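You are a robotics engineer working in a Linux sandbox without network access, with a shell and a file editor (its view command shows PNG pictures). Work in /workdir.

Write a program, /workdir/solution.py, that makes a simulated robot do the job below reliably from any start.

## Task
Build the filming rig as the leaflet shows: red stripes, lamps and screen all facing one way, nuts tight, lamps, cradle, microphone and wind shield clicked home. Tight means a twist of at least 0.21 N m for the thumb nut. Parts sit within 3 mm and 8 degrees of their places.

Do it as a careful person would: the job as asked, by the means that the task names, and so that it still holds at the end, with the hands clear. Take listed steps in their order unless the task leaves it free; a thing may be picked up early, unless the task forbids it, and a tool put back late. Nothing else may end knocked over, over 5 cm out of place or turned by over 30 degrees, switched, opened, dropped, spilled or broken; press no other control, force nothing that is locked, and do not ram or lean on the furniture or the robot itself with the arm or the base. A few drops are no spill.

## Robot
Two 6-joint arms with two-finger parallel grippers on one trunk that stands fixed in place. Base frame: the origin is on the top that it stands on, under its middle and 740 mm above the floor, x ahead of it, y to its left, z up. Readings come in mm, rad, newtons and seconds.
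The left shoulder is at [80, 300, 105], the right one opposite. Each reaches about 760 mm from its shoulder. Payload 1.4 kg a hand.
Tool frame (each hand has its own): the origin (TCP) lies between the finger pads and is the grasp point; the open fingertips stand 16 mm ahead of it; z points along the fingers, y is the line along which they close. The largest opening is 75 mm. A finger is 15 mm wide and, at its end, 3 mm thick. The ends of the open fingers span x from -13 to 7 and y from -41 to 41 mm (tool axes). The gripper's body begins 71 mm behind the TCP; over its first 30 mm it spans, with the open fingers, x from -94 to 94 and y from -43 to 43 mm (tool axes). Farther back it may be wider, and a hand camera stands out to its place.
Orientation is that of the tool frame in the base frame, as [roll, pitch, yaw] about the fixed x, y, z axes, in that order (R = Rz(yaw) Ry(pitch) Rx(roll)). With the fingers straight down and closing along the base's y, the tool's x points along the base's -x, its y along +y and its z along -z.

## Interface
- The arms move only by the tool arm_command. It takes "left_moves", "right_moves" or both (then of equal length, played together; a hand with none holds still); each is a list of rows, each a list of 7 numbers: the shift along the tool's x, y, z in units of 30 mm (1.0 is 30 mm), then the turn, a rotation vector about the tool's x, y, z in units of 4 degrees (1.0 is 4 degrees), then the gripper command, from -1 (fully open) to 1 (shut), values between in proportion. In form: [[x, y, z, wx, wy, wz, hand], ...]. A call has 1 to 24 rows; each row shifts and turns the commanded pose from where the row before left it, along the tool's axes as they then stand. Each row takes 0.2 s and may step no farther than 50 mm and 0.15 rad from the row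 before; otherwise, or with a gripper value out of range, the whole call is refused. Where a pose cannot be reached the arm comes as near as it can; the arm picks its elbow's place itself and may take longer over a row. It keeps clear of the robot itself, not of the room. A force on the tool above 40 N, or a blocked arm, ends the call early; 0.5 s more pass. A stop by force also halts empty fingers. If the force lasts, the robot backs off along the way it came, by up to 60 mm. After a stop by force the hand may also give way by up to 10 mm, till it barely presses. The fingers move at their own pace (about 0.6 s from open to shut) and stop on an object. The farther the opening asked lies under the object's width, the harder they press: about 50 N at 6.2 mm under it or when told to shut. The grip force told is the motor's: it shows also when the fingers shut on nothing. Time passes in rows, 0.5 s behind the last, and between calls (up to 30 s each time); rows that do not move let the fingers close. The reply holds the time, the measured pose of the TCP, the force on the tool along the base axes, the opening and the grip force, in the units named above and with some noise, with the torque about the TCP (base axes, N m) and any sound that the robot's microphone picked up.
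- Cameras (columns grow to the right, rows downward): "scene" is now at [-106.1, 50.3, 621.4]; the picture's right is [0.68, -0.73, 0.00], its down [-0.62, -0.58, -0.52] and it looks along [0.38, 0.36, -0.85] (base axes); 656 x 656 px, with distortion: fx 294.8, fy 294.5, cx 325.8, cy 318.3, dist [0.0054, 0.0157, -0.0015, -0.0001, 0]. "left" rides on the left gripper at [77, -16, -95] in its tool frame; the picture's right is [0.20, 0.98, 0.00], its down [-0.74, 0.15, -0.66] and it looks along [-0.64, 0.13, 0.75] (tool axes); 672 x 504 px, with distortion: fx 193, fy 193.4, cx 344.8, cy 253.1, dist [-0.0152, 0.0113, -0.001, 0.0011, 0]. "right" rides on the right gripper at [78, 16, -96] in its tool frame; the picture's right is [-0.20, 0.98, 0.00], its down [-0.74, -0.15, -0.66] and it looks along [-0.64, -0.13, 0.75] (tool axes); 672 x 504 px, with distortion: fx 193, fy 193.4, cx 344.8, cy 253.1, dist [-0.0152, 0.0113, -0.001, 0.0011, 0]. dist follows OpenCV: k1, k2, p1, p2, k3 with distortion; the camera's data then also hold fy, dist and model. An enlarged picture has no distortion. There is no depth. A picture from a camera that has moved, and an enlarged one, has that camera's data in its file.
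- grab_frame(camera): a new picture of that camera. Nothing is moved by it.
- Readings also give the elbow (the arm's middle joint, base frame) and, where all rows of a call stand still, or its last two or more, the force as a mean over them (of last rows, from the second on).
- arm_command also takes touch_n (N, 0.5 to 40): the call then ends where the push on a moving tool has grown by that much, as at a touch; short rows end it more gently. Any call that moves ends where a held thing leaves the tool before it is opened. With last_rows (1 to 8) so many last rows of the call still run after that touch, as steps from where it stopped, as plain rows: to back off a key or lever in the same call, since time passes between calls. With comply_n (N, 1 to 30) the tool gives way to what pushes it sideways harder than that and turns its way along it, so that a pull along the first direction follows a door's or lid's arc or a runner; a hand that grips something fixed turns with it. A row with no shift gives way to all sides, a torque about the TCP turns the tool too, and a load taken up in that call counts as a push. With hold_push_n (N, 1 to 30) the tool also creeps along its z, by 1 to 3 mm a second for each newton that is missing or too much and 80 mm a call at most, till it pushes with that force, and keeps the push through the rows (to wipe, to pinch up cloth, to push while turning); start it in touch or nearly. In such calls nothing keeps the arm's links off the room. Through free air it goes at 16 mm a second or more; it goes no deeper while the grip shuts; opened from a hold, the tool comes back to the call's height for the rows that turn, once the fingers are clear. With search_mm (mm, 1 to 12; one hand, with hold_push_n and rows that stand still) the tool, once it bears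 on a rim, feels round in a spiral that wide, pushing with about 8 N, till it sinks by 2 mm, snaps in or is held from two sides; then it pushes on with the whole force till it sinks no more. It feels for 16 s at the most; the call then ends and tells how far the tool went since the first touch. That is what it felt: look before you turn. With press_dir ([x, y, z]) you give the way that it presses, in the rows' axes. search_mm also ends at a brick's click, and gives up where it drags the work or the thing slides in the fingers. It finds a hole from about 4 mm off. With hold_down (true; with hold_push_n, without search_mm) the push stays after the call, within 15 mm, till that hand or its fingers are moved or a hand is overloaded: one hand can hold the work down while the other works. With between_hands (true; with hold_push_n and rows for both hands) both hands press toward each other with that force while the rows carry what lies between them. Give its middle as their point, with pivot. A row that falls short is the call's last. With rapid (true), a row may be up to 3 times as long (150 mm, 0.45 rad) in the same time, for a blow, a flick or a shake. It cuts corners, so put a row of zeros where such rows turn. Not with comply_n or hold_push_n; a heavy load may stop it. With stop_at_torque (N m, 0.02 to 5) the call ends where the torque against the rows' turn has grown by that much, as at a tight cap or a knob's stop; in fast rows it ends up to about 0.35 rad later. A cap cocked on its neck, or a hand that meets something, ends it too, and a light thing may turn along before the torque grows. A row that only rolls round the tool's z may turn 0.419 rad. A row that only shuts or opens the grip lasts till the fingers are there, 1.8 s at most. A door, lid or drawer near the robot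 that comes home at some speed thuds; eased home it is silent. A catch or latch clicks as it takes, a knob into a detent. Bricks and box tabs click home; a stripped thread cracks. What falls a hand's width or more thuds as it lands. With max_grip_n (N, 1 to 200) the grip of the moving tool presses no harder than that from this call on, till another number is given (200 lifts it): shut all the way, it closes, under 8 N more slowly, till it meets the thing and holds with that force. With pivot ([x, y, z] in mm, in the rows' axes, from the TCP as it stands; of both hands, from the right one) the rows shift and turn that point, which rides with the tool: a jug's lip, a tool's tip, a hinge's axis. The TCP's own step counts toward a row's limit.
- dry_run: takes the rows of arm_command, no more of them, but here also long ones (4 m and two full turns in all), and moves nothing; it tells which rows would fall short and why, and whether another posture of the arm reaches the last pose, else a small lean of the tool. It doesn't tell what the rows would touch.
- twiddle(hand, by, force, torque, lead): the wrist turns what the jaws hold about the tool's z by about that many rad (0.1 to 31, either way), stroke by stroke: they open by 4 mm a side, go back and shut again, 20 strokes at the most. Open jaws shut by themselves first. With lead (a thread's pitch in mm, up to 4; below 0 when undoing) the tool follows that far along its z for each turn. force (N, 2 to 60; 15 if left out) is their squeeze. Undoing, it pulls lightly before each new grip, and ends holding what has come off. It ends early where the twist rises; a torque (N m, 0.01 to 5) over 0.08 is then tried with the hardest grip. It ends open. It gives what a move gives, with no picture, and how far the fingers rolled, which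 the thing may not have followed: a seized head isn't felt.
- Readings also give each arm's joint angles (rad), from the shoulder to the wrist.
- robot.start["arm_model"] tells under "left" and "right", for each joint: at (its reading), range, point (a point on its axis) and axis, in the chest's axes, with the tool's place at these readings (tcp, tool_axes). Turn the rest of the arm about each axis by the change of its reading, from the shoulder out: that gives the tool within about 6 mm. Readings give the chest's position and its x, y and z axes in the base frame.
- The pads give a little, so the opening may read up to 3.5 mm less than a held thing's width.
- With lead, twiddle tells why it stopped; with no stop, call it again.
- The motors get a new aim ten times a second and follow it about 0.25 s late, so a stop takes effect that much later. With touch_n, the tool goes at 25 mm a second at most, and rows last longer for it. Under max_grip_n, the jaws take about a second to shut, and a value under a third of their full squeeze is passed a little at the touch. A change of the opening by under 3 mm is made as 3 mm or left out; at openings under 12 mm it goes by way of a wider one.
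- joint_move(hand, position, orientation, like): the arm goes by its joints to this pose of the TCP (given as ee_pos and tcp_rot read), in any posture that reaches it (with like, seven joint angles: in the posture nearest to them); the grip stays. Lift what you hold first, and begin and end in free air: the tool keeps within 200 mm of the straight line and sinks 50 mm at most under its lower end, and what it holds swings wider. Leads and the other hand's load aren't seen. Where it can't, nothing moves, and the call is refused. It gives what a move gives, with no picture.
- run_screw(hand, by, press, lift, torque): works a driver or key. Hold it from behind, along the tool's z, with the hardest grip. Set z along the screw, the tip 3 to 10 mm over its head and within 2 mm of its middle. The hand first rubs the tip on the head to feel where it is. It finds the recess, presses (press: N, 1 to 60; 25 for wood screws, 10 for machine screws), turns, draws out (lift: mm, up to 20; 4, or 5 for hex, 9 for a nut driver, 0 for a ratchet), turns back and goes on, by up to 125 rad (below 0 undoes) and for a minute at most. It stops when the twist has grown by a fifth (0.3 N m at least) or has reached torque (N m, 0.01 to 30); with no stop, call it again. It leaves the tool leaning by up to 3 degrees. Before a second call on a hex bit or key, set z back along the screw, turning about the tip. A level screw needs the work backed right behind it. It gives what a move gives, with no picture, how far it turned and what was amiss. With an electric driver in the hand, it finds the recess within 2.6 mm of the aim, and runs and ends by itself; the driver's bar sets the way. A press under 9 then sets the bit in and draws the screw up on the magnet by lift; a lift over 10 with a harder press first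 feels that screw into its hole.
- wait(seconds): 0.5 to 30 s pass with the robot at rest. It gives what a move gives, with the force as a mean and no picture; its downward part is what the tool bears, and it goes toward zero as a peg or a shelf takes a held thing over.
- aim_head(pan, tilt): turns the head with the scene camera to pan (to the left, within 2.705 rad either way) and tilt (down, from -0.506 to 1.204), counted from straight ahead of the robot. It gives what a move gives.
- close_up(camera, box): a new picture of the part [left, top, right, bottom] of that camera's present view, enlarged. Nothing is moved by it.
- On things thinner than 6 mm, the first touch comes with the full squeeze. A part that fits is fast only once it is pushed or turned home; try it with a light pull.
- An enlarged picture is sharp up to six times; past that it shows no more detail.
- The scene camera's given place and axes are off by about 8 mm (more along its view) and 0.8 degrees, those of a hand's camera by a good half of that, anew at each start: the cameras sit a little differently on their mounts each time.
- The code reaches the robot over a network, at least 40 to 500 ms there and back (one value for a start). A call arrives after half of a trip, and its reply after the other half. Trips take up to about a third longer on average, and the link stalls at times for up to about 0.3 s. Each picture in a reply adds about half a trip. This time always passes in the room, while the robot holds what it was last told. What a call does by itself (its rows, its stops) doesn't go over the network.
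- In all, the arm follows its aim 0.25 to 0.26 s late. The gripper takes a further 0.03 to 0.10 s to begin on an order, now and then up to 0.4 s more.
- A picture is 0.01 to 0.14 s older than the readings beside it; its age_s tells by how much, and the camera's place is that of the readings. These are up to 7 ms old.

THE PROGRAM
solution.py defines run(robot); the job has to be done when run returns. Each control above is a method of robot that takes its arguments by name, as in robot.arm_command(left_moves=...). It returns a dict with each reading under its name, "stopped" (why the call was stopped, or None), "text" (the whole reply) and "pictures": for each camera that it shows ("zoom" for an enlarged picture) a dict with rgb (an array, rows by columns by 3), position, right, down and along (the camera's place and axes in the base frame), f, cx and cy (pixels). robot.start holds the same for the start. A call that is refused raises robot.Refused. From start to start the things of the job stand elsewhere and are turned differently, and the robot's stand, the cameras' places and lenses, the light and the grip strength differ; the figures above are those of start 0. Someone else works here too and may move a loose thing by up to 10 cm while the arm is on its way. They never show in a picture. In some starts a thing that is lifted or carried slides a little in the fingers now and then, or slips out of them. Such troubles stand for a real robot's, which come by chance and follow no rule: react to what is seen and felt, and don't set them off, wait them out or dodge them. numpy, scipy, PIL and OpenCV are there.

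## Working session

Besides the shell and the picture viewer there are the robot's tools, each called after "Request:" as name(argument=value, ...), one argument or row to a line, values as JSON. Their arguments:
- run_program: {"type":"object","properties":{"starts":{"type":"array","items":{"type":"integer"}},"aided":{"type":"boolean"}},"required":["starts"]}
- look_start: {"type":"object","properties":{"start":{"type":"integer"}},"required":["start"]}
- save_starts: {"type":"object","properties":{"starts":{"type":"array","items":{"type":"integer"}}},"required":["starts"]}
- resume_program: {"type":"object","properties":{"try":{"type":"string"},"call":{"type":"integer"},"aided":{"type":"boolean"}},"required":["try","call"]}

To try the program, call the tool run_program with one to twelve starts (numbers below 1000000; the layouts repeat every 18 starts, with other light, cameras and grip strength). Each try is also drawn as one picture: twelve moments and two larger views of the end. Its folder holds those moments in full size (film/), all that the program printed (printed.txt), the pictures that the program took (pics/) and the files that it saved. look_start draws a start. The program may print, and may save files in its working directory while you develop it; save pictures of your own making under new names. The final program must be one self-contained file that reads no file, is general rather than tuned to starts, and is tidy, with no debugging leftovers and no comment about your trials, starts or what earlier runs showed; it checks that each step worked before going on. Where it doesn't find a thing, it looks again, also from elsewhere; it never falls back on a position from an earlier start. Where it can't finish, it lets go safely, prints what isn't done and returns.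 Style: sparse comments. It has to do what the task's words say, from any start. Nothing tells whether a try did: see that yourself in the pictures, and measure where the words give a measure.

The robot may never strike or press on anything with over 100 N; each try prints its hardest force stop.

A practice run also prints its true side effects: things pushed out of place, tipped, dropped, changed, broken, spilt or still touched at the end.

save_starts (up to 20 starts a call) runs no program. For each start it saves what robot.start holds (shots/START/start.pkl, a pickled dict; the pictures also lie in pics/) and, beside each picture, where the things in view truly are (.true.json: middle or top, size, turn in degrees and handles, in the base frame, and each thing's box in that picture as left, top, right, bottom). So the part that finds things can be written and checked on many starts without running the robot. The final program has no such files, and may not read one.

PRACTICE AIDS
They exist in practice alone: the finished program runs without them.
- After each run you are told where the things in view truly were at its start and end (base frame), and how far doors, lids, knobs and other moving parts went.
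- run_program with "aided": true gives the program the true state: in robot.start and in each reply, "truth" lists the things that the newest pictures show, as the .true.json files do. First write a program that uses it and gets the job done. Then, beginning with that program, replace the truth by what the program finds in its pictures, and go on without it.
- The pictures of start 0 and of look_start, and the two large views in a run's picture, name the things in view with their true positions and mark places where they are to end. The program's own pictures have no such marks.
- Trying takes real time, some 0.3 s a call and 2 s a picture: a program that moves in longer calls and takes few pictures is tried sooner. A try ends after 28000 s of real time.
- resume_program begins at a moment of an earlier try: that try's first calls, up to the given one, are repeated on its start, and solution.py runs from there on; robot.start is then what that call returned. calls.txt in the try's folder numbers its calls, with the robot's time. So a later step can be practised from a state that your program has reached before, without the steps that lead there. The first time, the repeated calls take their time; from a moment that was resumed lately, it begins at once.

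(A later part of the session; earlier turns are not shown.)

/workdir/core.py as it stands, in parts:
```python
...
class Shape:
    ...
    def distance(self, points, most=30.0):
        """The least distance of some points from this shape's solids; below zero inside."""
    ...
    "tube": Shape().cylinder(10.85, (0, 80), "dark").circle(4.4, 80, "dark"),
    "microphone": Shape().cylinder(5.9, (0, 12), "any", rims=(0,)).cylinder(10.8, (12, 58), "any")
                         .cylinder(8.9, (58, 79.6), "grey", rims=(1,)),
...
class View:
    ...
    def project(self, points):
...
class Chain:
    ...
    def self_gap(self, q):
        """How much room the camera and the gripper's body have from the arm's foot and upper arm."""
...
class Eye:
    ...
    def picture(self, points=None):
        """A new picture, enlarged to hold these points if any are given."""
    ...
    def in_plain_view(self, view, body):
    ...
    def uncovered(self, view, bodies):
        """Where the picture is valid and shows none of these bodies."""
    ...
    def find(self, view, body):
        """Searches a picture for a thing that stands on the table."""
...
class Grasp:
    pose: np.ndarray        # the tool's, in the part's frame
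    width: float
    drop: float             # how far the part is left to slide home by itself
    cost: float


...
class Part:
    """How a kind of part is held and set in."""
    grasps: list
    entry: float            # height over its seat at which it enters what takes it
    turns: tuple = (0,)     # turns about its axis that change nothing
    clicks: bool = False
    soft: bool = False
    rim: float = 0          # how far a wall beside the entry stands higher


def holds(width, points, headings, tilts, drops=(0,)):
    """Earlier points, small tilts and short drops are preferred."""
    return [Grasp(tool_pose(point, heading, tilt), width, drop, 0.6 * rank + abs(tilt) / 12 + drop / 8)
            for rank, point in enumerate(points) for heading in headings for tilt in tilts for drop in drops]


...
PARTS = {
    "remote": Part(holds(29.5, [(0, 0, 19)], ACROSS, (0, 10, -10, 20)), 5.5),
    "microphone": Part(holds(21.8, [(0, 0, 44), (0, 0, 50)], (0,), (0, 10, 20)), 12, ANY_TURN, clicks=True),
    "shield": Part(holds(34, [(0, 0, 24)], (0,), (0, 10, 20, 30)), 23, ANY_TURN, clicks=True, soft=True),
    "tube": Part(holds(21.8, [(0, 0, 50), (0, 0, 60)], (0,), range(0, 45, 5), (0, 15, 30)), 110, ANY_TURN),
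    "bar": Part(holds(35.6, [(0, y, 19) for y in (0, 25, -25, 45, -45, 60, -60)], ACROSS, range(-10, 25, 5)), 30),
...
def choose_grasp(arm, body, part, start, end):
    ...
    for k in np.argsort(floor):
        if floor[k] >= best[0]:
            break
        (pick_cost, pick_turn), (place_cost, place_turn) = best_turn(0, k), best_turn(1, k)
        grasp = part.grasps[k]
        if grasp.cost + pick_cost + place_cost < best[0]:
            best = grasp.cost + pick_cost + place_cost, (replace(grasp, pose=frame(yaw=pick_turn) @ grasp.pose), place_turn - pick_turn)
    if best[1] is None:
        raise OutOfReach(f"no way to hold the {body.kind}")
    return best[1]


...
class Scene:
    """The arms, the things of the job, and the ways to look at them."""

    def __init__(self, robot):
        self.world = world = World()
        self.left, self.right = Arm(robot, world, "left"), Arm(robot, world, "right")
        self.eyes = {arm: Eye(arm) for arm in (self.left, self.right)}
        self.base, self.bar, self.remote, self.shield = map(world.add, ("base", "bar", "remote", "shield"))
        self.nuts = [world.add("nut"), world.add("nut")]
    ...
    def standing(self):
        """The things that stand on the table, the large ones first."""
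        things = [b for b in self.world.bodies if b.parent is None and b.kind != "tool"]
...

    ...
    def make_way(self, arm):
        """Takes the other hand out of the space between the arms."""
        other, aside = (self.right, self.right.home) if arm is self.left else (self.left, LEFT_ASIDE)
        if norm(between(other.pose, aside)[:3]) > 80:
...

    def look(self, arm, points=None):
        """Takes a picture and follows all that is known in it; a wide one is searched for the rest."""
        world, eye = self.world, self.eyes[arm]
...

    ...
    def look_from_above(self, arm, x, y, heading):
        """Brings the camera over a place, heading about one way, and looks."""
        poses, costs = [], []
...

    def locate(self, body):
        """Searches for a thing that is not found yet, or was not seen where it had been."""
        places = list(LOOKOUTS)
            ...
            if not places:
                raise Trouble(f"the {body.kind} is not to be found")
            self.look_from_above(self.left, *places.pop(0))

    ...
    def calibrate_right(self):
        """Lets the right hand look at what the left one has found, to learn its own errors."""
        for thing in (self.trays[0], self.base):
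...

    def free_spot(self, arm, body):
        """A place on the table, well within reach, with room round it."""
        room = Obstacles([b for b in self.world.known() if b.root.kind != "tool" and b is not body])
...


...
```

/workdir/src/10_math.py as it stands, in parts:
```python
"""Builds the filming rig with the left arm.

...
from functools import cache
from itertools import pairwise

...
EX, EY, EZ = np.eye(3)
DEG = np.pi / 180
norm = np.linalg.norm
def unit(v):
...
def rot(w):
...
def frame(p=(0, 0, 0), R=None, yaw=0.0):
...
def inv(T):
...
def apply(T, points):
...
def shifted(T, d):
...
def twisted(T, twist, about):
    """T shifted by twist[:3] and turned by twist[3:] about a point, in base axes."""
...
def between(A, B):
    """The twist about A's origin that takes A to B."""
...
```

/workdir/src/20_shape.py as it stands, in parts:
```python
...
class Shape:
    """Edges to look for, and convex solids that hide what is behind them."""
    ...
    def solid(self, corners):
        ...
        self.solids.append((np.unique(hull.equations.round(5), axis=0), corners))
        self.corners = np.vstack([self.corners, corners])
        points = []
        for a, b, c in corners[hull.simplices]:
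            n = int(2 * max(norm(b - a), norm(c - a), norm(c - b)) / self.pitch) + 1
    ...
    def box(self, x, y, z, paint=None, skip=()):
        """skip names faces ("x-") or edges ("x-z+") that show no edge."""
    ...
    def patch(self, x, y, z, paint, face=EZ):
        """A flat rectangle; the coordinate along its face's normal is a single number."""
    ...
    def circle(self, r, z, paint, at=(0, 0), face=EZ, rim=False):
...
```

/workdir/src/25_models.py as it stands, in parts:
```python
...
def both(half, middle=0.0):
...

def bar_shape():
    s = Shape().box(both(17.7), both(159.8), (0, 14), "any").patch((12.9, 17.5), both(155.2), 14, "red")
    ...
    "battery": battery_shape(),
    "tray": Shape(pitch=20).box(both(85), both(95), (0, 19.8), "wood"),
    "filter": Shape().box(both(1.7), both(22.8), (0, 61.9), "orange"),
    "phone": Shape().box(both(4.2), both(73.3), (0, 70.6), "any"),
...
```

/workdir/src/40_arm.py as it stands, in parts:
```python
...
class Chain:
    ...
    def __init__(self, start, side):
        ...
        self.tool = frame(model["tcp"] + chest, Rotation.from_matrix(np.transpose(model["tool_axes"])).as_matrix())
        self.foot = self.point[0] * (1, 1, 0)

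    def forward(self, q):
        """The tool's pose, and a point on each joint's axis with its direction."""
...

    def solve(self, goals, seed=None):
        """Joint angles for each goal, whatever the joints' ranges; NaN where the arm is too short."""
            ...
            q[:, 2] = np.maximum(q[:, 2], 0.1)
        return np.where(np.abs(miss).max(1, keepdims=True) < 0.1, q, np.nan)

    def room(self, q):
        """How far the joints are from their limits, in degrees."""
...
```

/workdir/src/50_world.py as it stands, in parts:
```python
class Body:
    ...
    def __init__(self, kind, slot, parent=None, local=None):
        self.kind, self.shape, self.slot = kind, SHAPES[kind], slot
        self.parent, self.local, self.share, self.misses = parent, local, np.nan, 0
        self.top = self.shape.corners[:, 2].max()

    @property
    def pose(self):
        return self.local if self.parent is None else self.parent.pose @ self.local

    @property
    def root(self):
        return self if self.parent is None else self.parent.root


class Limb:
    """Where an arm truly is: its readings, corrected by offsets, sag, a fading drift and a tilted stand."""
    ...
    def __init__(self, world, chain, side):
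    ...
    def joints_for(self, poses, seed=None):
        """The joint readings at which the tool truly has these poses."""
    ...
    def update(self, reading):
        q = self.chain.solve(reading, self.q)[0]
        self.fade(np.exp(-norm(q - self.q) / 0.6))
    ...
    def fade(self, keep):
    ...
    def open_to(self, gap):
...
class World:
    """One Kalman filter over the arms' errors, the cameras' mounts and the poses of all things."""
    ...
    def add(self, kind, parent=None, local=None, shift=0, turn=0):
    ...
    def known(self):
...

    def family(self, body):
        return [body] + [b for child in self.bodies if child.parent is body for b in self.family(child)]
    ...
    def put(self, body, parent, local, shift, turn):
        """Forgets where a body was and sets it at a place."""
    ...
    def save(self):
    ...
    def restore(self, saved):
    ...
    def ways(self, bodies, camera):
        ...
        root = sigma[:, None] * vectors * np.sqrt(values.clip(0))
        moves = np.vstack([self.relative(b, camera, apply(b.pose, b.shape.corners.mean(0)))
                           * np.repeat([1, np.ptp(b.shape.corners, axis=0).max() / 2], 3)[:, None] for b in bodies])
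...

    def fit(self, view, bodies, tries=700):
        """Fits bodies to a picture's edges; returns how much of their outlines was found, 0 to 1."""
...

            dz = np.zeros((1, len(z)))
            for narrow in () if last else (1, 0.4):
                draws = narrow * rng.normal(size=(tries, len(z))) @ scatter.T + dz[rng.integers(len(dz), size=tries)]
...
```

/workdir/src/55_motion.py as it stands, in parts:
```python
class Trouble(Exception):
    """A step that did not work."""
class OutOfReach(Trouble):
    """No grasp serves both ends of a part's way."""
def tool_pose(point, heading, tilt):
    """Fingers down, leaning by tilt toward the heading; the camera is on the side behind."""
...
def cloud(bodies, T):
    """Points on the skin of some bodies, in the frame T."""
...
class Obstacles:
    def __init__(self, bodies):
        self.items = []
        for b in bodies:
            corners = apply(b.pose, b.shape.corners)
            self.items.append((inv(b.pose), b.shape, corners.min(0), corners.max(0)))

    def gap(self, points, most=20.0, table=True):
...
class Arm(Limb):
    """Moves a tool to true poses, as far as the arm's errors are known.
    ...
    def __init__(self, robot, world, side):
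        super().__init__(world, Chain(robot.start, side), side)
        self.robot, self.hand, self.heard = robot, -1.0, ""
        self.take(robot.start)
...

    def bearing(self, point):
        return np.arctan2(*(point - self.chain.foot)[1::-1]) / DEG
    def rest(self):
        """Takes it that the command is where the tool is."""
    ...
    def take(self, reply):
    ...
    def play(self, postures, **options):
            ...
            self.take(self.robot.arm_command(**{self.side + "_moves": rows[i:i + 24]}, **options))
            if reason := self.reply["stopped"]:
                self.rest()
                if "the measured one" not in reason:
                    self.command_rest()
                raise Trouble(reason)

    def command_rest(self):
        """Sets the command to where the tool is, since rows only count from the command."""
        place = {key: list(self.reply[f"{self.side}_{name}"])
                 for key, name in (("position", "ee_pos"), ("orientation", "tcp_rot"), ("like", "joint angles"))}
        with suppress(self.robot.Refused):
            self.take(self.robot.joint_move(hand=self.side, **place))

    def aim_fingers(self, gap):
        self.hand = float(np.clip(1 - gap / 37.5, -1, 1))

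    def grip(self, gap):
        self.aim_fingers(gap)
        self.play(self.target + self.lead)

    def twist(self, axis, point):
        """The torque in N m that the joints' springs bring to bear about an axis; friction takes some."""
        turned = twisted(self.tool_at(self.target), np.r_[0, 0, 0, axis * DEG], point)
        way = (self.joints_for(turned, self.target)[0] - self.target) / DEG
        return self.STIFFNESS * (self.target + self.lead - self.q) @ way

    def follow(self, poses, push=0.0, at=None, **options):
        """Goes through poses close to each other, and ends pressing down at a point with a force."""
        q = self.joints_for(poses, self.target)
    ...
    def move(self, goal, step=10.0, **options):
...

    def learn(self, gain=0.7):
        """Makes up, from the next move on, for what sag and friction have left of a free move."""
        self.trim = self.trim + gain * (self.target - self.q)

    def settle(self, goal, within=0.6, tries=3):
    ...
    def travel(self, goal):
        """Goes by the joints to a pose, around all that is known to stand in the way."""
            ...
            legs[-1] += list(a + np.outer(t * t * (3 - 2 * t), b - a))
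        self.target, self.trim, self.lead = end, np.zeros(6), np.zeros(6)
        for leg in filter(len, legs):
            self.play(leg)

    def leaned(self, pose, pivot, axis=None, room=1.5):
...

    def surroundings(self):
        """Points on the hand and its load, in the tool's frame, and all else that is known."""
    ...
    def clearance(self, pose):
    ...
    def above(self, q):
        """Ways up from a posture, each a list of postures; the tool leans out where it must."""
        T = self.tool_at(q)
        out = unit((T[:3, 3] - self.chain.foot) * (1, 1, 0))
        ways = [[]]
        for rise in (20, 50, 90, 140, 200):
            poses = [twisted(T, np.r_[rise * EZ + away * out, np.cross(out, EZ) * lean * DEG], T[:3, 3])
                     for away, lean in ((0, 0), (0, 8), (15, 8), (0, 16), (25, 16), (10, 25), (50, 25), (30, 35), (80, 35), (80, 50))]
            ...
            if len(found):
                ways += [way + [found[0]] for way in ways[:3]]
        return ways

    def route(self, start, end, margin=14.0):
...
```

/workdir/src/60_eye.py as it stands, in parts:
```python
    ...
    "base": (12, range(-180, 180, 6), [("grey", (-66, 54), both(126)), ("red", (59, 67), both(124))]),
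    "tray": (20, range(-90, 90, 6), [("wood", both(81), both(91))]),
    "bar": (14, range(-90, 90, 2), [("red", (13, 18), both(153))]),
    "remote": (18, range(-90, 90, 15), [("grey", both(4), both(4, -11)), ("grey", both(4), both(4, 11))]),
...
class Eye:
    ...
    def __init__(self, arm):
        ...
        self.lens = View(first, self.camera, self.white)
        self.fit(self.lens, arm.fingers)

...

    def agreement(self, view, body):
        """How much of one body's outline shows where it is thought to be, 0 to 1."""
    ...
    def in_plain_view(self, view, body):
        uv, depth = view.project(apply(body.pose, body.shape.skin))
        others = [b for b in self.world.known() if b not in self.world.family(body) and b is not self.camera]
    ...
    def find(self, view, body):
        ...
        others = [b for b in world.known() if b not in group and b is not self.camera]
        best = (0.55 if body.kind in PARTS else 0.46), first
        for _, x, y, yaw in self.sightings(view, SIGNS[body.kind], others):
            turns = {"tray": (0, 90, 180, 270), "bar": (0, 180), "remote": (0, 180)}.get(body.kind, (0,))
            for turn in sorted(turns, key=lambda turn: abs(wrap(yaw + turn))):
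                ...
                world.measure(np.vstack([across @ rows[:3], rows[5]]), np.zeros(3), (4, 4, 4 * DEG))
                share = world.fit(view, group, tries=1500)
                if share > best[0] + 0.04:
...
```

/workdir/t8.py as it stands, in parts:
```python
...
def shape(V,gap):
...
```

```bash
cd /workdir && python3 - <<'E'
import re
def sub(f,a,b,n=1):
    s=open(f).read(); assert s.count(a)>=1,(f,a); open(f,'w').write(s.replace(a,b) if n==0 else s.replace(a,b,n))
sub('src/10_math.py','Builds the filming rig with the left arm.','Builds the filming rig, mostly with the left arm.')
f='src/25_models.py'
sub(f,'''def bar_shape():''','''def tray_shape(slots, holes=()):
    s = Shape(pitch=20).box(both(85), both(95), (0, 19.8), "wood")
    for x, y, half_x, half_y in slots:
        s.patch(both(half_x, x), both(half_y, y), 20, "any")
    for x, y, r in holes:
        s.circle(r, 20, "any", (x, y))
    return s


def bar_shape():''')
sub(f,'''    "tray": Shape(pitch=20).box(both(85), both(95), (0, 19.8), "wood"),
''','''    "lamp tray": tray_shape([(x, y, *half) for x, *half in ((-50, 7.1, 7.1), (10, 7.1, 19.2), (60, 3, 24.2)) for y in (-48, 48)]),
    "phone tray": tray_shape([(-60, 0, 5.5, 74.7), (-5, 0, 7.1, 7.1)], [(55, -62, 7.2), (55, 0, 12.2), (55, 62, 12.2)]),
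''')
f='src/40_arm.py'
sub(f,'''        self.foot = self.point[0] * (1, 1, 0)
''','''        self.foot = self.point[0] * (1, 1, 0)
        self.range[2, 0] = 18 * DEG     # a straight elbow is hard to steer
''')
sub(f,'def solve(self, goals, seed=None):','def solve(self, goals, seed=None, within=0.1):')
sub(f,'keepdims=True) < 0.1, q, np.nan)','keepdims=True) < within, q, np.nan)')
f='src/50_world.py'
sub(f,'q = self.chain.solve(reading, self.q)[0]','q = self.chain.solve(reading, self.q, np.inf)[0]')
sub(f,'''        self.parent, self.local, self.share, self.misses = parent, local, np.nan, 0
''','''        self.parent, self.local, self.share, self.misses = parent, local, np.nan, 0
        self.astray = None      # where it was last seen, once it has fallen
''')
sub(f,'''    @property
    def root(self):''','''    @property
    def corners(self):
        return apply(self.pose, self.shape.corners)

    @property
    def middle(self):
        return apply(self.pose, self.shape.middle)

    @property
    def root(self):''')
sub(f,'apply(b.pose, b.shape.corners.mean(0))','b.middle')
sub(f,'def fit(self, view, bodies, tries=700):','def fit(self, view, bodies):')
sub(f,'''            dz = np.zeros((1, len(z)))
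''','''            dz, tries = np.zeros((1, len(z))), int(np.clip(200 * np.median(sigma / scale), 700, 4000))
''')
f='src/20_shape.py'
sub(f,'''        self.corners = np.vstack([self.corners, corners])
''','''        self.corners = np.vstack([self.corners, corners])
        self.middle = (self.corners.min(0) + self.corners.max(0)) / 2
''')
f='src/55_motion.py'
sub(f,'''    def __init__(self, bodies):
        self.items = []
        for b in bodies:
            corners = apply(b.pose, b.shape.corners)
            self.items.append((inv(b.pose), b.shape, corners.min(0), corners.max(0)))
''','''    def __init__(self, bodies, T=frame()):
        self.items = []
        for b in bodies:
            corners = apply(inv(T), b.corners)
            self.items.append((inv(b.pose) @ T, b.shape, corners.min(0), corners.max(0)))
''')
sub(f,'self.robot, self.hand, self.heard = robot, -1.0, ""','self.robot, self.hand, self.width, self.heard = robot, -1.0, 0, ""')
sub(f,'''    def bearing(self, point):''','''    @property
    def holds(self):
        return self.squeeze > 1.5 and self.gap > 0.4 * self.width > 0

    def bearing(self, point):''')
s=open(f).read()
a=s.index('            if reason := self.reply["stopped"]:'); b=s.index('    def twist(self')
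s=s[:a]+'''            if reason := self.reply["stopped"]:
                self.rest()
                self.sync()
            if self.width and not self.holds:
                self.rest() if i + 24 < len(rows) else None
                raise Trouble("it has slipped out of the fingers")
            if reason:
                raise Trouble(reason)

    def sync(self):
        """Sets the robot's command to the aim anew, since rows only count from the command."""
        angles = Rotation.from_matrix(self.aim[:3, :3]).as_euler("xyz")
        with suppress(self.robot.Refused):
            self.take(self.robot.joint_move(hand=self.side, position=self.aim[:3, 3].tolist(), orientation=angles.tolist(),
                                            like=list(self.reply[self.side + "_joint angles"])))

    def aim_fingers(self, gap):
        self.hand = float(np.clip(1 - gap / 37.5, -1, 1))

    def grip(self, gap, width=0):
        """Sets the opening; a width is that of a part to be held."""
        self.aim_fingers(gap)
        self.width = 0
        with suppress(Trouble):
            self.play(self.target + self.lead)
        self.width = width

'''+s[b:]
s=s.replace('''            if reason := self.reply["stopped"]:
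                self.rest()
                self.sync()
            if self.width and not self.holds:
                self.rest() if i + 24 < len(rows) else None
                raise Trouble("it has slipped out of the fingers")
            if reason:
                raise Trouble(reason)
''','''            if reason := "it has slipped out" if self.width and not self.holds else self.reply["stopped"]:
                self.rest()
                self.sync()
                raise Trouble(reason)
''')
s=s.replace('''    def learn(self, gain=0.7):
        """Makes up, from the next move on, for what sag and friction have left of a free move."""
        self.trim = self.trim + gain * (self.target - self.q)
''','''    def learn(self, most=2.0):
        """Makes up, from the next move on, for the degrees that sag and friction have left of a free move."""
        if np.abs(self.target - self.q).max() > most * DEG:
            raise Trouble("something is in the hand's way")
        self.trim = self.trim + 0.7 * (self.target - self.q)
''')
s=s.replace('''        self.target, self.trim, self.lead = end, np.zeros(6), np.zeros(6)
        for leg in filter(len, legs):
            self.play(leg)
''','''        self.sync()
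        self.target, self.trim, self.lead = end, np.zeros(6), np.zeros(6)
        for leg in filter(len, legs):
            self.play(leg)
        self.learn(6)
''')
s=s.replace('''        out = unit((T[:3, 3] - self.chain.foot) * (1, 1, 0))
        ways = [[]]
''','''        out = unit((T[:3, 3] - self.chain.foot) * (1, 1, 0))
        back = self.joints_for(T @ frame(-60 * EZ), q)
        ways = [[]]
''')
s=s.replace('''                ways += [way + [found[0]] for way in ways[:3]]
        return ways
''','''                ways += [way + [found[0]] for way in ways[:3]]
        return ways + [[b] for b in back if self.chain.room(b) > 1]
''')
s=s.replace('"""Ways up from a posture, each','"""Ways up or back from a posture, each')
open(f,'w').write(s)
f='src/60_eye.py'
sub(f,'''    "tray": (20, range(-90, 90, 6), [("wood", both(81), both(91))]),
''','''    **dict.fromkeys(("lamp tray", "phone tray"), (20, range(-90, 90, 6), [("wood", both(81), both(91))])),
''')
s=open(f).read()
a=s.index('    def fit(self, view'); b=s.index('    def agreement(')
s=s[:a]+'''    def fit(self, view, bodies, least=0.5, doubts=()):
        """Fits bodies; a fit under `least` is not taken in.

        Each doubt, a share and a function that loosens the state, is tried as well while the fit is under that share.
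        """
        world = self.world
        first = world.save()
        best = world.fit(view, bodies), world.save()
        for enough, loosen in doubts:
            if not best[0] > enough:
                world.restore(first)
                loosen()
                share = world.fit(view, bodies)
                if share > np.nan_to_num(best[0]) + 0.06:
                    best = share, world.save()
        world.restore(best[1] if best[0] >= least else first)
        return best[0]

'''+s[b:]
s=s.replace('self.fit(self.lens, arm.fingers)','self.fit(self.lens, arm.fingers, 0.35)')
s=s.replace('''            turns = {"tray": (0, 90, 180, 270), "bar": (0, 180), "remote": (0, 180)}.get(body.kind, (0,))''',
'''            turns = (0, 90, 180, 270) if "tray" in body.kind else (0, 180) if body.kind in ("bar", "remote") else (0,)''')
s=s.replace('world.fit(view, group, tries=1500)','world.fit(view, group)')
s=s.replace('best = (0.55 if body.kind in PARTS else 0.46), first','best = (0.55 if body.kind in PARTS else 0.48), first')
s=s.replace('''        uv, depth = view.project(apply(body.pose, body.shape.skin))''','''        uv, depth = view.project(apply(body.pose, body.shape.skin))''')
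open(f,'w').write(s)
E
grep -n "def route" -A8 src/55_motion.py | head -5; cat build.sh
```

```text
205:    def route(self, start, end, margin=14.0):
206-        points, room = self.surroundings()
207-        ends = self.tool_at(np.array([start, end]))
208-        tight = np.array([room.gap(apply(T, points)) for T in ends]) - 2.5
209-
#!/bin/bash
cd /workdir; cat src/*.py > core.py
```

```bash
cd /workdir && python3 - <<'E'
def sub(f,a,b):
    s=open(f).read(); assert s.count(a)==1,(f,a,s.count(a)); open(f,'w').write(s.replace(a,b))
sub('src/10_math.py','from itertools import pairwise','from itertools import pairwise, product')
sub('src/55_motion.py','''    def surroundings(self):''','''    @cache
    def opened(self, gap):
        """The bare hand at an opening, in the tool's frame: points on its skin, and its solids."""
        hand = [self.tool, self.camera, *self.fingers]
        self.open_to(min(75, gap))
        points, solids = cloud(hand, self.pose), Obstacles(hand, self.pose)
        self.open_to(self.gap)
        return points, solids

    def surroundings(self):''')
sub('src/50_world.py','''    def family(self, body):''','''    def things(self, but=None):
        """What is known to stand about, without the hands and their loads."""
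        return [b for b in self.known() if b.root.kind != "tool" and b is not but]

    def family(self, body):''')
sub('src/50_world.py','''        self.astray = None      # where it was last seen, once it has fallen
''','''        self.astray = None      # where it was last seen, once it has fallen
        self.homes = []         # (parent, local) of its slot and its seat
''')
E
cat > src/65_grasp.py <<'E'


@dataclass(eq=False)
class Grasp:
    pose: np.ndarray        # the tool's, in the part's frame
    width: float
    cost: float = 0
    drop: float = 0         # how far the part is left to slide home by itself
    final: bool = False     # whether it is meant for setting the part in

    def turned(self, turn):
        return replace(self, pose=frame(yaw=turn) @ self.pose)


@dataclass(eq=False)
class Part:
    """How a kind of part is held and set in."""
    grasps: list            # those that suit its seat
    pinches: list           # (axis, width, points) of all places where it can be held at all
    entry: float            # height over its seat at which it enters what takes it
    turns: tuple = (0,)     # turns about its axis that change nothing
    clicks: bool = False
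    soft: bool = False
    rim: float = 0          # how far a wall beside the entry stands higher

    @cache
    def any_grasps(self):
        return [Grasp(frame(point, np.roll(np.eye(3), axis - 1, 0) @ rot(EY * angle * DEG)) @ frame(-tip * EZ, yaw=flip),
                      width, tip / 6 + norm(np.subtract(point, points[0])) / 60)
                for axis, width, points in self.pinches for point in points
                for angle in ANY_TURN for flip in (0, 180) for tip in (0, 6, 10, 13, 15.2)]


def holds(width, points, headings, tilts, drops=(0,)):
    """Earlier points, small tilts and short drops are preferred."""
    return [Grasp(tool_pose(point, heading, tilt), width, 0.6 * rank + abs(tilt) / 12 + drop / 8, drop, True)
            for rank, point in enumerate(points) for heading in headings for tilt in tilts for drop in drops]


def spots(xs, ys, zs):
    return list(product(*map(np.atleast_1d, (xs, ys, zs))))


ANY_TURN, FLATS, ALONG, ACROSS = tuple(range(0, 360, 15)), tuple(range(0, 360, 30)), (0, 180), (-90, 90)
PARTS = {
    "remote": Part(holds(29.5, [(0, 0, 19)], ACROSS, (0, 10, -10, 20)),
                   [(0, 29.5, spots(0, (0, 16, -16), 9)), (1, 49.2, spots(0, 0, 9))], 5.5),
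    "microphone": Part(holds(21.8, spots(0, 0, (44, 50)), (0,), (0, 10, 20)),
                       [(1, 21.8, spots(0, 0, (35, 20, 50)))], 12, ANY_TURN, clicks=True),
    "shield": Part(holds(34, [(0, 0, 24)], (0,), (0, 10, 20, 30)),
                   [(1, 34, spots(0, 0, (20, 9, 28)))], 23, ANY_TURN, clicks=True, soft=True),
    "tube": Part(holds(21.8, spots(0, 0, (50, 60)), (0,), range(0, 45, 5), (0, 15, 30)),
                 [(1, 21.8, spots(0, 0, (40, 15, 65)))], 110, ANY_TURN),
    "bar": Part(holds(35.6, spots(0, (0, 25, -25, 45, -45, 60, -60), 19), ACROSS, range(-10, 25, 5)),
                [(0, 35.6, spots(0, (0, 45, -45), 7)), (2, 14, spots(0, (30, -30), 7))], 30),
    "nut": Part(holds(29, [(0, 0, 19)], (0,), (0,), (8,)), [(1, 29, spots(0, 0, 10))], 16.5, FLATS),
    "cradle": Part(holds(59.8, [(-7, 0, 69), (-8, 0, 72)], ALONG, range(-10, 45, 5))
                   + holds(19.6, [(0, 0, 34)], ACROSS, range(-20, 35, 5)),
                   [(0, 19.6, spots(0, 0, 24)), (1, 19.6, spots(0, 0, 22)), (1, 59.8, spots(-7, 0, 66)),
                    (0, 17.2, spots(0, (40, -40, 62, -62), 42)), (2, 15.5, spots(-5, (45, -45), 44))], 12, clicks=True),
    "lamp": Part(holds(53.6, spots(0, 0, (52, 58, 46, 64)) + [(6, 0, 64)], ALONG, range(-10, 45, 5)),
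                 [(1, 53.6, spots((3, -4, 10), 0, (47, 32, 62))), (0, 35.7, spots(-8, 0, (42, 52))),
                  (2, 49.6, spots(0, (18, -18), 47)), (1, 18, spots(0, 0, 17))], 12, clicks=True),
    "battery": Part(holds(35.6, [(-1, 0, 51), (0, 0, 45)], ALONG, range(-10, 55, 5), (0, 4, 11))
                    + holds(11.7, spots(0, 0, (52, 46)), ACROSS, range(-45, 70, 5), (4, 11)),
                    [(1, 35.6, spots(0, 0, (27, 10, 44))), (0, 11.7, spots(0, (0, 9, -9), (27, 10, 44))),
                     (2, 53.9, spots(0, 0, 27))], 28, rim=10),
    "filter": Part(holds(45.6, spots(-2, 0, (55, 48)), ALONG, range(-10, 55, 5), (8, 15))
                   + holds(3.4, spots(0, 0, (57, 50)), ACROSS, range(-45, 70, 5), (8, 15)),
                   [(1, 45.6, spots(0, 0, (31, 12, 50))), (0, 3.4, spots(0, (0, 13, -13), (31, 10, 52))),
                    (2, 61.9, spots(0, 0, 31))], 46),
    "phone": Part(holds(8.4, spots(0, (0, 20, -20, 45, -45, 58, -58), (56, 42)), ACROSS, range(-45, 80, 5)),
                  [(0, 8.4, spots(0, (0, 30, -30, 56, -56), (54, 17))), (2, 70.6, spots(0, (0, 28, -28), 35.3))], 19, rim=15),
}
FAR_NUT = Part(holds(29, spots(0, 0, (17, 19)), (0,), range(0, 50, 5)), [], 0, FLATS)
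MEETINGS = [(340, 0, 180), (320, -60, 200), (380, 60, 160), (300, 20, 240)]


def strain(arm, goals, slack=0):
    """How awkward pairs of tool poses are, each a grasp and the way out of it; inf where out of reach."""
    costs, likely = np.full(len(goals), np.inf), goals[:, 0, 2, 2] < 0.3
    if likely.any():
        q = arm.joints_for(goals[likely]).reshape(-1, 2, 6)
        room, gap = arm.chain.room(q), np.nan_to_num(arm.chain.self_gap(q), nan=-99).min(1)
        fits = (room[:, 0] + slack > 1.5) & (room[:, 1] + slack > -1.5) & (gap + slack > 3)
        room = room.min(1)
        cost = (12 - room).clip(0) / 4 + (2 - room).clip(0) + (20 - gap).clip(0) / 10 + np.abs(q[..., 5]).max(1) ** 2 / 3
        costs[likely] = np.where(fits, cost, np.inf)
    return costs


class Holds:
    """One arm's grasps on a part at one pose, where it is picked up or, with an entry, set in."""

    def __init__(self, arm, body, grasps, pose, entry=None, slack=0):
        self.arm, self.body, self.grasps, self.pose, self.entry, self.slack = arm, body, grasps, pose, entry, slack
        self.room = Obstacles(arm.world.things(but=body))
        goals = [[shifted(pose @ grasp.pose, rise * EZ) for rise in self.rises(grasp)[::2]] for grasp in grasps]
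        self.floor = strain(arm, np.reshape(goals, (-1, 2, 4, 4)), slack) + [grasp.cost / 2 for grasp in grasps]

    def rises(self, grasp):
        return (0, 45, 15) if self.entry is None else (grasp.drop, (grasp.drop + self.entry) / 2, self.entry + 3)

    def cost(self, k):
        grasp = self.grasps[k]
        points = apply(grasp.pose, self.arm.opened(grasp.width + (16 if self.entry is None else 8))[0])
        gap = min(self.room.gap(apply(self.pose, points) + rise * EZ, 8) for rise in self.rises(grasp))
        if self.entry is None:
            gap = min(gap, *(self.body.shape.distance(points + rise * self.pose[2, :3], 8) + 2 for rise in (0, 15)))
        return self.floor[k] + (8 - gap) / 4 + max(0, 3 - gap) if gap + self.slack > 0.8 else np.inf

    def best(self, among):
        """The least cost among some of the grasps, and which one has it."""
        best = np.inf, -1
        for k in sorted(among, key=self.floor.__getitem__):
            if self.floor[k] >= best[0]:
                break
            best = min(best, (self.cost(k), k))
        return best


def variants(part):
    """A part's grasps in all of its turns, and the indices of each one's turns."""
    grasps = [grasp.turned(turn) for grasp in part.grasps for turn in part.turns]
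    return grasps, np.arange(len(grasps)).reshape(len(part.grasps), -1)


def choose_grasp(arm, body, part, end):
    """The grasp that serves both ends of a part's way best, and the turn of the end pose that goes with it."""
    grasps, groups = variants(part)
    ends = Holds(arm, body, grasps, body.pose), Holds(arm, body, grasps, end, part.entry)
    floor = sum(holds.floor[groups].min(1) for holds in ends)
    best = np.inf, None
    for group in np.argsort(floor):
        if floor[group] >= best[0]:
            break
        (pick_cost, i), (place_cost, j) = (holds.best(groups[group]) for holds in ends)
        if pick_cost + place_cost < best[0]:
            best = pick_cost + place_cost, (grasps[i], (j - i) * 360 / len(part.turns))
    if best[1] is None:
        raise OutOfReach(f"no way to hold the {body.kind}")
    return best[1]


def unlike(grasps, count, usable):
    """The first usable grasps that differ from each other."""
    found, poses = [], np.zeros((0, 4, 4))
    for grasp in grasps:
        if len(found) < count and (np.abs((poses - grasp.pose) * (25, 25, 25, 1)).max((1, 2)) > 9).all():
            if grasp := usable(grasp):
                found.append(grasp)
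                poses = np.vstack([poses, grasp.pose[None]])
    return found


def stand_off(body, grasp):
    """How far a hand has to draw back from a grasp for its fingertips to clear the part."""
    points = apply(inv(grasp.pose), body.shape.skin)
    return 20 - points[np.abs(points[:, 0]) < 25, 2].min()


class Relay:
    """Plans how a part passes from hand to hand till one of them can set it in."""

    def __init__(self, arms, body, end, margin):
        self.other, self.body, self.part, self.end = dict(zip(arms, arms[::-1])), body, PARTS[body.kind], end
        self.room, self.margin, self.meetings_left = Obstacles(arms[0].world.things(but=body)), margin, 80

    def from_table(self):
        """The arm that is to pick the part up, and its grasp."""
        for hops in (1, 2):
            for arm in reversed(self.other):
                if link := self.link(arm, self.picks(arm), hops):
                    return arm, link[0]
        raise OutOfReach(f"no way to hold the {self.body.kind}")

    def from_hand(self, arm, grasp):
        """The other hand's grasp, and the part's pose where they meet."""
        if link := self.link(arm, (grasp,), 1) or self.link(arm, (grasp,), 2):
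            return link[1:]
        raise OutOfReach(f"no way to hold the {self.body.kind} anew")

    @cache
    def picks(self, arm):
        up = self.body.pose[2, :3]
        grasps = [grasp.turned(turn) for turn in self.part.turns for axis in [up @ rot(EZ * turn * DEG)]
                  for grasp in self.part.any_grasps() if axis @ grasp.pose[:3, 2] < -0.65 and abs(axis @ grasp.pose[:3, 1]) < 0.5]
        grasps = [replace(g, cost=2 * g.cost + 8 * abs(up @ g.pose[:3, 1]) + 5 * (1 + up @ g.pose[:3, 2])) for g in grasps]
        holds = Holds(arm, self.body, grasps, self.body.pose)
        index = {grasps[k]: k for k in np.argsort(holds.floor) if holds.floor[k] < np.inf}
        return tuple(unlike(index, 25, lambda g: (cost := holds.cost(index[g])) < np.inf and replace(g, cost=cost)))

    @cache
    def middles(self, arm):
        grasps = sorted((g for g in self.part.any_grasps() if g.cost < 2.2), key=lambda g: g.cost)
        grasps = unlike(grasps, 250, lambda g: self.slides_off(arm, g) and g)
        return [grasp.turned(turn) for grasp in grasps for turn in self.part.turns if turn in (0, 30, 60, 90, 120, 150)]

    @cache
    def ends(self, arm):
        grasps, groups = variants(self.part)
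        holds = Holds(arm, self.body, grasps, self.end, self.part.entry)
        rated = [replace(grasp, cost=holds.best(group)[0]) for grasp, group in zip(self.part.grasps, groups)]
        return [grasp.turned(turn) for grasp in rated if grasp.cost < np.inf for turn in self.part.turns if turn % 30 == 0]

    @cache
    def link(self, giver, givens, hops):
        """The best grasp to pass on, the one to take the part with, and the part's pose meanwhile."""
        taker = self.other[giver]
        takens = self.ends(taker) if hops == 1 else self.middles(taker) if self.ends(giver) else []
        if not givens or not takens:
            return None
        a, b = (np.array([[*apply(g.pose, (-25, 0, -100)), g.cost] for g in grasps]) for grasps in (givens, takens))
        apart = norm(a[:, None, :3] - b[:, :3], axis=2)
        costs = np.where(apart > 110, a[:, 3:] + 1.5 * b[:, 3] + (190 - apart).clip(0) / 25, np.inf)
        for k in np.argsort(costs, None)[:min(1500, np.isfinite(costs).sum())]:
            given, taken = givens[k // len(b)], takens[k % len(b)]
            if self.get_along(giver, given, taker, taken) and (hops == 1 or self.link(taker, (taken,), 1)):
                if (pose := self.meeting(giver, given, taker, taken)) is not None:
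                    return given, taken, pose

    @cache
    def slides_off(self, arm, grasp):
        points = arm.opened(grasp.width + 16)[0]
        return all(self.body.shape.distance(apply(grasp.pose, points - back * EZ), 3) > 1.5 for back in (0, 15, 30))

    def get_along(self, giver, given, taker, taken):
        """Whether one hand can come and the other one go without touching."""
        if not (self.slides_off(giver, given) and self.slides_off(taker, taken)):
            return False
        points, solids = taker.opened(taken.width + 16)[0], giver.opened(given.width + 12)[1]
        T = inv(given.pose) @ taken.pose
        return all(solids.gap(apply(T, points - coming * EZ) + going * EZ, self.margin, table=False) >= self.margin
                   for coming, going in ((0, 0), (15, 0), (0, 15), (35, 0), (0, 35)))

    def meeting(self, giver, given, taker, taken):
        self.meetings_left -= 1
        if self.meetings_left < 0:
            return None
        poses = self.offers(giver) @ frame(R=given.pose[:3, :3].T) @ frame(-(given.pose[:3, 3] + taken.pose[:3, 3]) / 2)
        costs, hands = np.zeros(len(poses)), [cloud([self.body], self.body.pose)]
        for arm, grasp in ((taker, taken), (giver, given)):
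            way = np.array([grasp.pose, grasp.pose @ frame(-(stand_off(self.body, grasp) + 15) * EZ)])
            left = np.isfinite(costs)
            costs[left] += strain(arm, poses[left, None] @ way, -8)
            hands += [apply(T, arm.opened(grasp.width + 16)[0]) for T in way]
        hands = np.vstack(hands)
        for k in np.argsort(costs)[:min(60, np.isfinite(costs).sum())]:
            if self.room.gap(apply(poses[k], hands), 25) >= 25:
                return poses[k]

    @cache
    def offers(self, arm):
        return np.array([tool_pose(point, arm.bearing(np.array(point)) + swing, tilt) @ frame(yaw=roll)
                         for point in MEETINGS for swing in range(-60, 61, 20) for tilt in range(0, 106, 15)
                         for roll in range(-100, 101, 25)])
E
cat > src/68_scene.py <<'E'


LOOKOUTS = [(310, 360, 70), (300, 130, 20), (200, 50, -120), (310, 250, -70), (370, 520, -20), (220, 670, 110),
            (400, 660, 40), (420, 60, -40), (410, 300, 0), (300, -60, -60), (230, 500, 60), (330, 780, 70)]
LEFT_ASIDE = tool_pose((300, 560, 170), 50, 20)


class Scene:
    """The arms, the things of the job, and the ways to look at them."""

    def __init__(self, robot):
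        self.world = world = World()
        self.arms = self.left, self.right = Arm(robot, world, "left"), Arm(robot, world, "right")
        self.eyes, self.right_calibrated = {arm: Eye(arm) for arm in self.arms}, False
        self.base, self.bar, self.remote, self.shield = map(world.add, ("base", "bar", "remote", "shield"))
        self.nuts = [world.add("nut"), world.add("nut")]
        self.trays = lamp_tray, phone_tray = world.add("lamp tray"), world.add("phone tray")

        def slotted(kind, tray, *place):
            body = world.add(kind, tray, frame(place), (0.4, 0.4, 0.1), (0.7, 0.7, len(PARTS[kind].turns) == 1))
            body.homes.append((tray, body.local))
            return body

        self.lamps = [slotted("lamp", lamp_tray, -50, y, 8) for y in (48, -48)]
        self.batteries = [slotted("battery", lamp_tray, 10, y, 4) for y in (-48, 48)]
        self.filters = [slotted("filter", lamp_tray, 60, y, 4) for y in (-48, 48)]
        self.phone, self.cradle = slotted("phone", phone_tray, -60, 0, 4), slotted("cradle", phone_tray, -5, 0, 8)
        self.tubes = [slotted("tube", phone_tray, 55, y, 4) for y in (0, 62)]
        self.microphone = slotted("microphone", phone_tray, 55, -62, 8)

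    def standing(self):
        """The things that stand on the table, the large ones first."""
        things = [b for b in self.world.bodies if b.parent is None and b.kind != "tool"]
        return sorted(things, key=lambda b: -np.ptp(b.shape.corners[:, :2], axis=0).prod())

    def holder(self, body):
        return next((arm for arm in self.arms if body.parent is arm.tool), None)

    def lose(self, body):
        body.astray = body.pose
        self.world.put(body, None, None, 0, 0)

    def make_way(self, arm):
        """Takes the other hand out of the space between the arms."""
        other, aside = (self.right, self.right.home) if arm is self.left else (self.left, LEFT_ASIDE)
        if norm(between(other.pose, aside)[:3]) > 80:
            other.travel(aside)

    def look(self, arm, points=None):
        """Takes a picture and follows all that is known in it; a wide one is searched for the rest."""
        world, eye = self.world, self.eyes[arm]
        self.view = view = eye.picture(points)
        found = [b for b in self.standing() if b.local is not None]
        for body in sorted(found, key=lambda b: eye.uncovered(view, world.family(b)).sum()):
            self.follow_standing(arm, body)
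        for body in world.bodies:
            if body.kind in PARTS and self.holder(body):
                self.follow_held(arm, body)
        for body in self.standing() if points is None else ():
            if (body.local is None or body.misses) and body.astray is None and eye.find(view, body):
                body.misses = 0
                self.doubt_overlaps(body)

    def follow_standing(self, arm, body):
        world, eye, level = self.world, self.eyes[arm], frame(body.middle)

        def loosen():
            arm.fade(0)
            world.loosen(body, (2, 2, 0), (0, 0, 10 if body.kind == "nut" else 1.5), level)

        if body.kind in PARTS:
            world.loosen(body, (0.6, 0.6, 0), (0, 0, 3 if body.kind == "nut" else 0), level)
        body.share = eye.fit(self.view, world.family(body), doubts=[(0.85, loosen)])
        if body.share > 0.55:
            body.misses = 0
        elif body.share < 0.5 and eye.in_plain_view(self.view, body):
            body.misses += 1

    def follow_held(self, arm, body):
        """A held part may have slid between the pads."""
        world, holder = self.world, self.holder(body)

        def slid(shift, turn, by=0):
            def loosen():
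                body.local = frame(R=rot(EY * by * DEG)) @ body.local
                world.loosen(body, (shift, 0.5, shift), (1, turn, 1), holder.pose)
                if arm is not holder:
                    world.loosen(body, 3, 2)
            return loosen

        least = 0.35 if PARTS[body.kind].soft else 0.5
        world.loosen(body, (0.2, 0, 0.2), (0, 0.3, 2 * (body.kind == "nut")), holder.pose)
        doubts = [(0.85, slid(3, 4)), (least + 0.25, slid(9, 8))] + [(least + 0.1, slid(9, 8, by)) for by in (-20, 20, -40, 40)]
        body.share = self.eyes[arm].fit(self.view, [body], least, doubts)
        body.misses = body.misses + 1 if body.share < least else 0

    def doubt_overlaps(self, body):
        room = Obstacles(self.world.family(body))
        for other in self.standing():
            if other is not body and other.local is not None and room.gap(cloud([other], frame()), table=False) < -3:
                other.misses += 1

    def close_look(self, arm, body, down=0):
        corners = np.vstack([body.corners, body.corners - down * EZ])
        self.look(arm, np.vstack([corners + 14 * way for way in (EX, -EX, EY, -EY)]))

    def sees(self, arm, body, shift=1, turn=5):
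        """Whether the last picture bears out a body's pose, or one within some doubt of it."""
        eye = self.eyes[arm]
        if eye.agreement(self.view, body) < 0.72:
            eye.fit(self.view, [body], doubts=[(1, lambda: self.world.loosen(body, shift, turn))])
        return not eye.agreement(self.view, body) < (0.45 if PARTS[body.kind].soft else 0.58)

    def look_from_above(self, arm, x, y, heading):
        """Brings the camera over a place, heading about one way, and looks."""
        poses, costs = [], []
        for turn in range(-90, 91, 30):
            for height in (205, 235, 265):
                at = np.r_[x, y, height] - apply(frame(yaw=heading + turn), (50, 0, 0))
                out = unit((at - arm.chain.foot) * (1, 1, 0))
                for lean in range(0, 55, 5):
                    poses.append(twisted(tool_pose(at, heading + turn, 0), np.r_[0, 0, 0, np.cross(out, EZ) * lean * DEG], at))
                    costs.append(abs(turn) / 3 + lean + height / 10)
        q = arm.joints_for(poses)
        costs = np.where((arm.chain.room(q) > 3) & (arm.chain.self_gap(q) > 10), costs, np.inf)
        self.make_way(arm)
        for k in np.argsort(costs):
            if costs[k] < np.inf and arm.clearance(poses[k]) >= 20:
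                arm.travel(poses[k])
                self.look(arm)
                return True

    def locate(self, body):
        """Searches for a thing that is not found yet, or was not seen where it had been."""
        if body.local is not None and not body.misses:
            return
        last = body.astray if body.local is None else body.pose
        places = list(LOOKOUTS)
        if last is not None:
            places.sort(key=lambda place: norm(place[:2] - last[:2, 3]))
            places.insert(0, (*last[:2, 3], self.left.bearing(last[:3, 3])))
        for place in places if body.astray is None else ():
            self.look_from_above(self.left, *place)
            if body.local is not None and not body.misses:
                return
        if body.kind not in PARTS or not self.search(body, frame(LOOKOUTS[0][:2] + (0,)) if last is None else last):
            raise Trouble(f"the {body.kind} is not to be found")

    def search(self, body, last):
        return False

    def survey(self):
        for place in LOOKOUTS[:6]:
            self.look_from_above(self.left, *place)
        for body in self.standing():
            self.locate(body)

    def calibrate_right(self):
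        """Lets the right hand look at what the left one has found, to learn its own errors."""
        if not self.right_calibrated:
            for thing in (self.trays[0], self.base):
                self.look_from_above(self.right, *thing.pose[:2, 3], self.right.bearing(thing.pose[:3, 3]))
            self.right_calibrated = True

    def free_spot(self, arm, body):
        """A place on the table, well within reach, with room round it."""
        room = Obstacles(self.world.things(but=body))
        places = np.mgrid[150:420:15, -400:700:15, 10:11].reshape(3, -1).T
        reach = norm(places - arm.chain.foot, axis=1)
        places = places[(reach > 260) & (reach < 390)]
        costs = [norm(at - body.pose[:3, 3]) / 10 - room.gap(at + np.outer((0, 40, 80), EZ), 70, table=False) for at in places]
        return frame(places[np.argmin(costs)] * (1, 1, 0))
E
```

```text
(no output)
```

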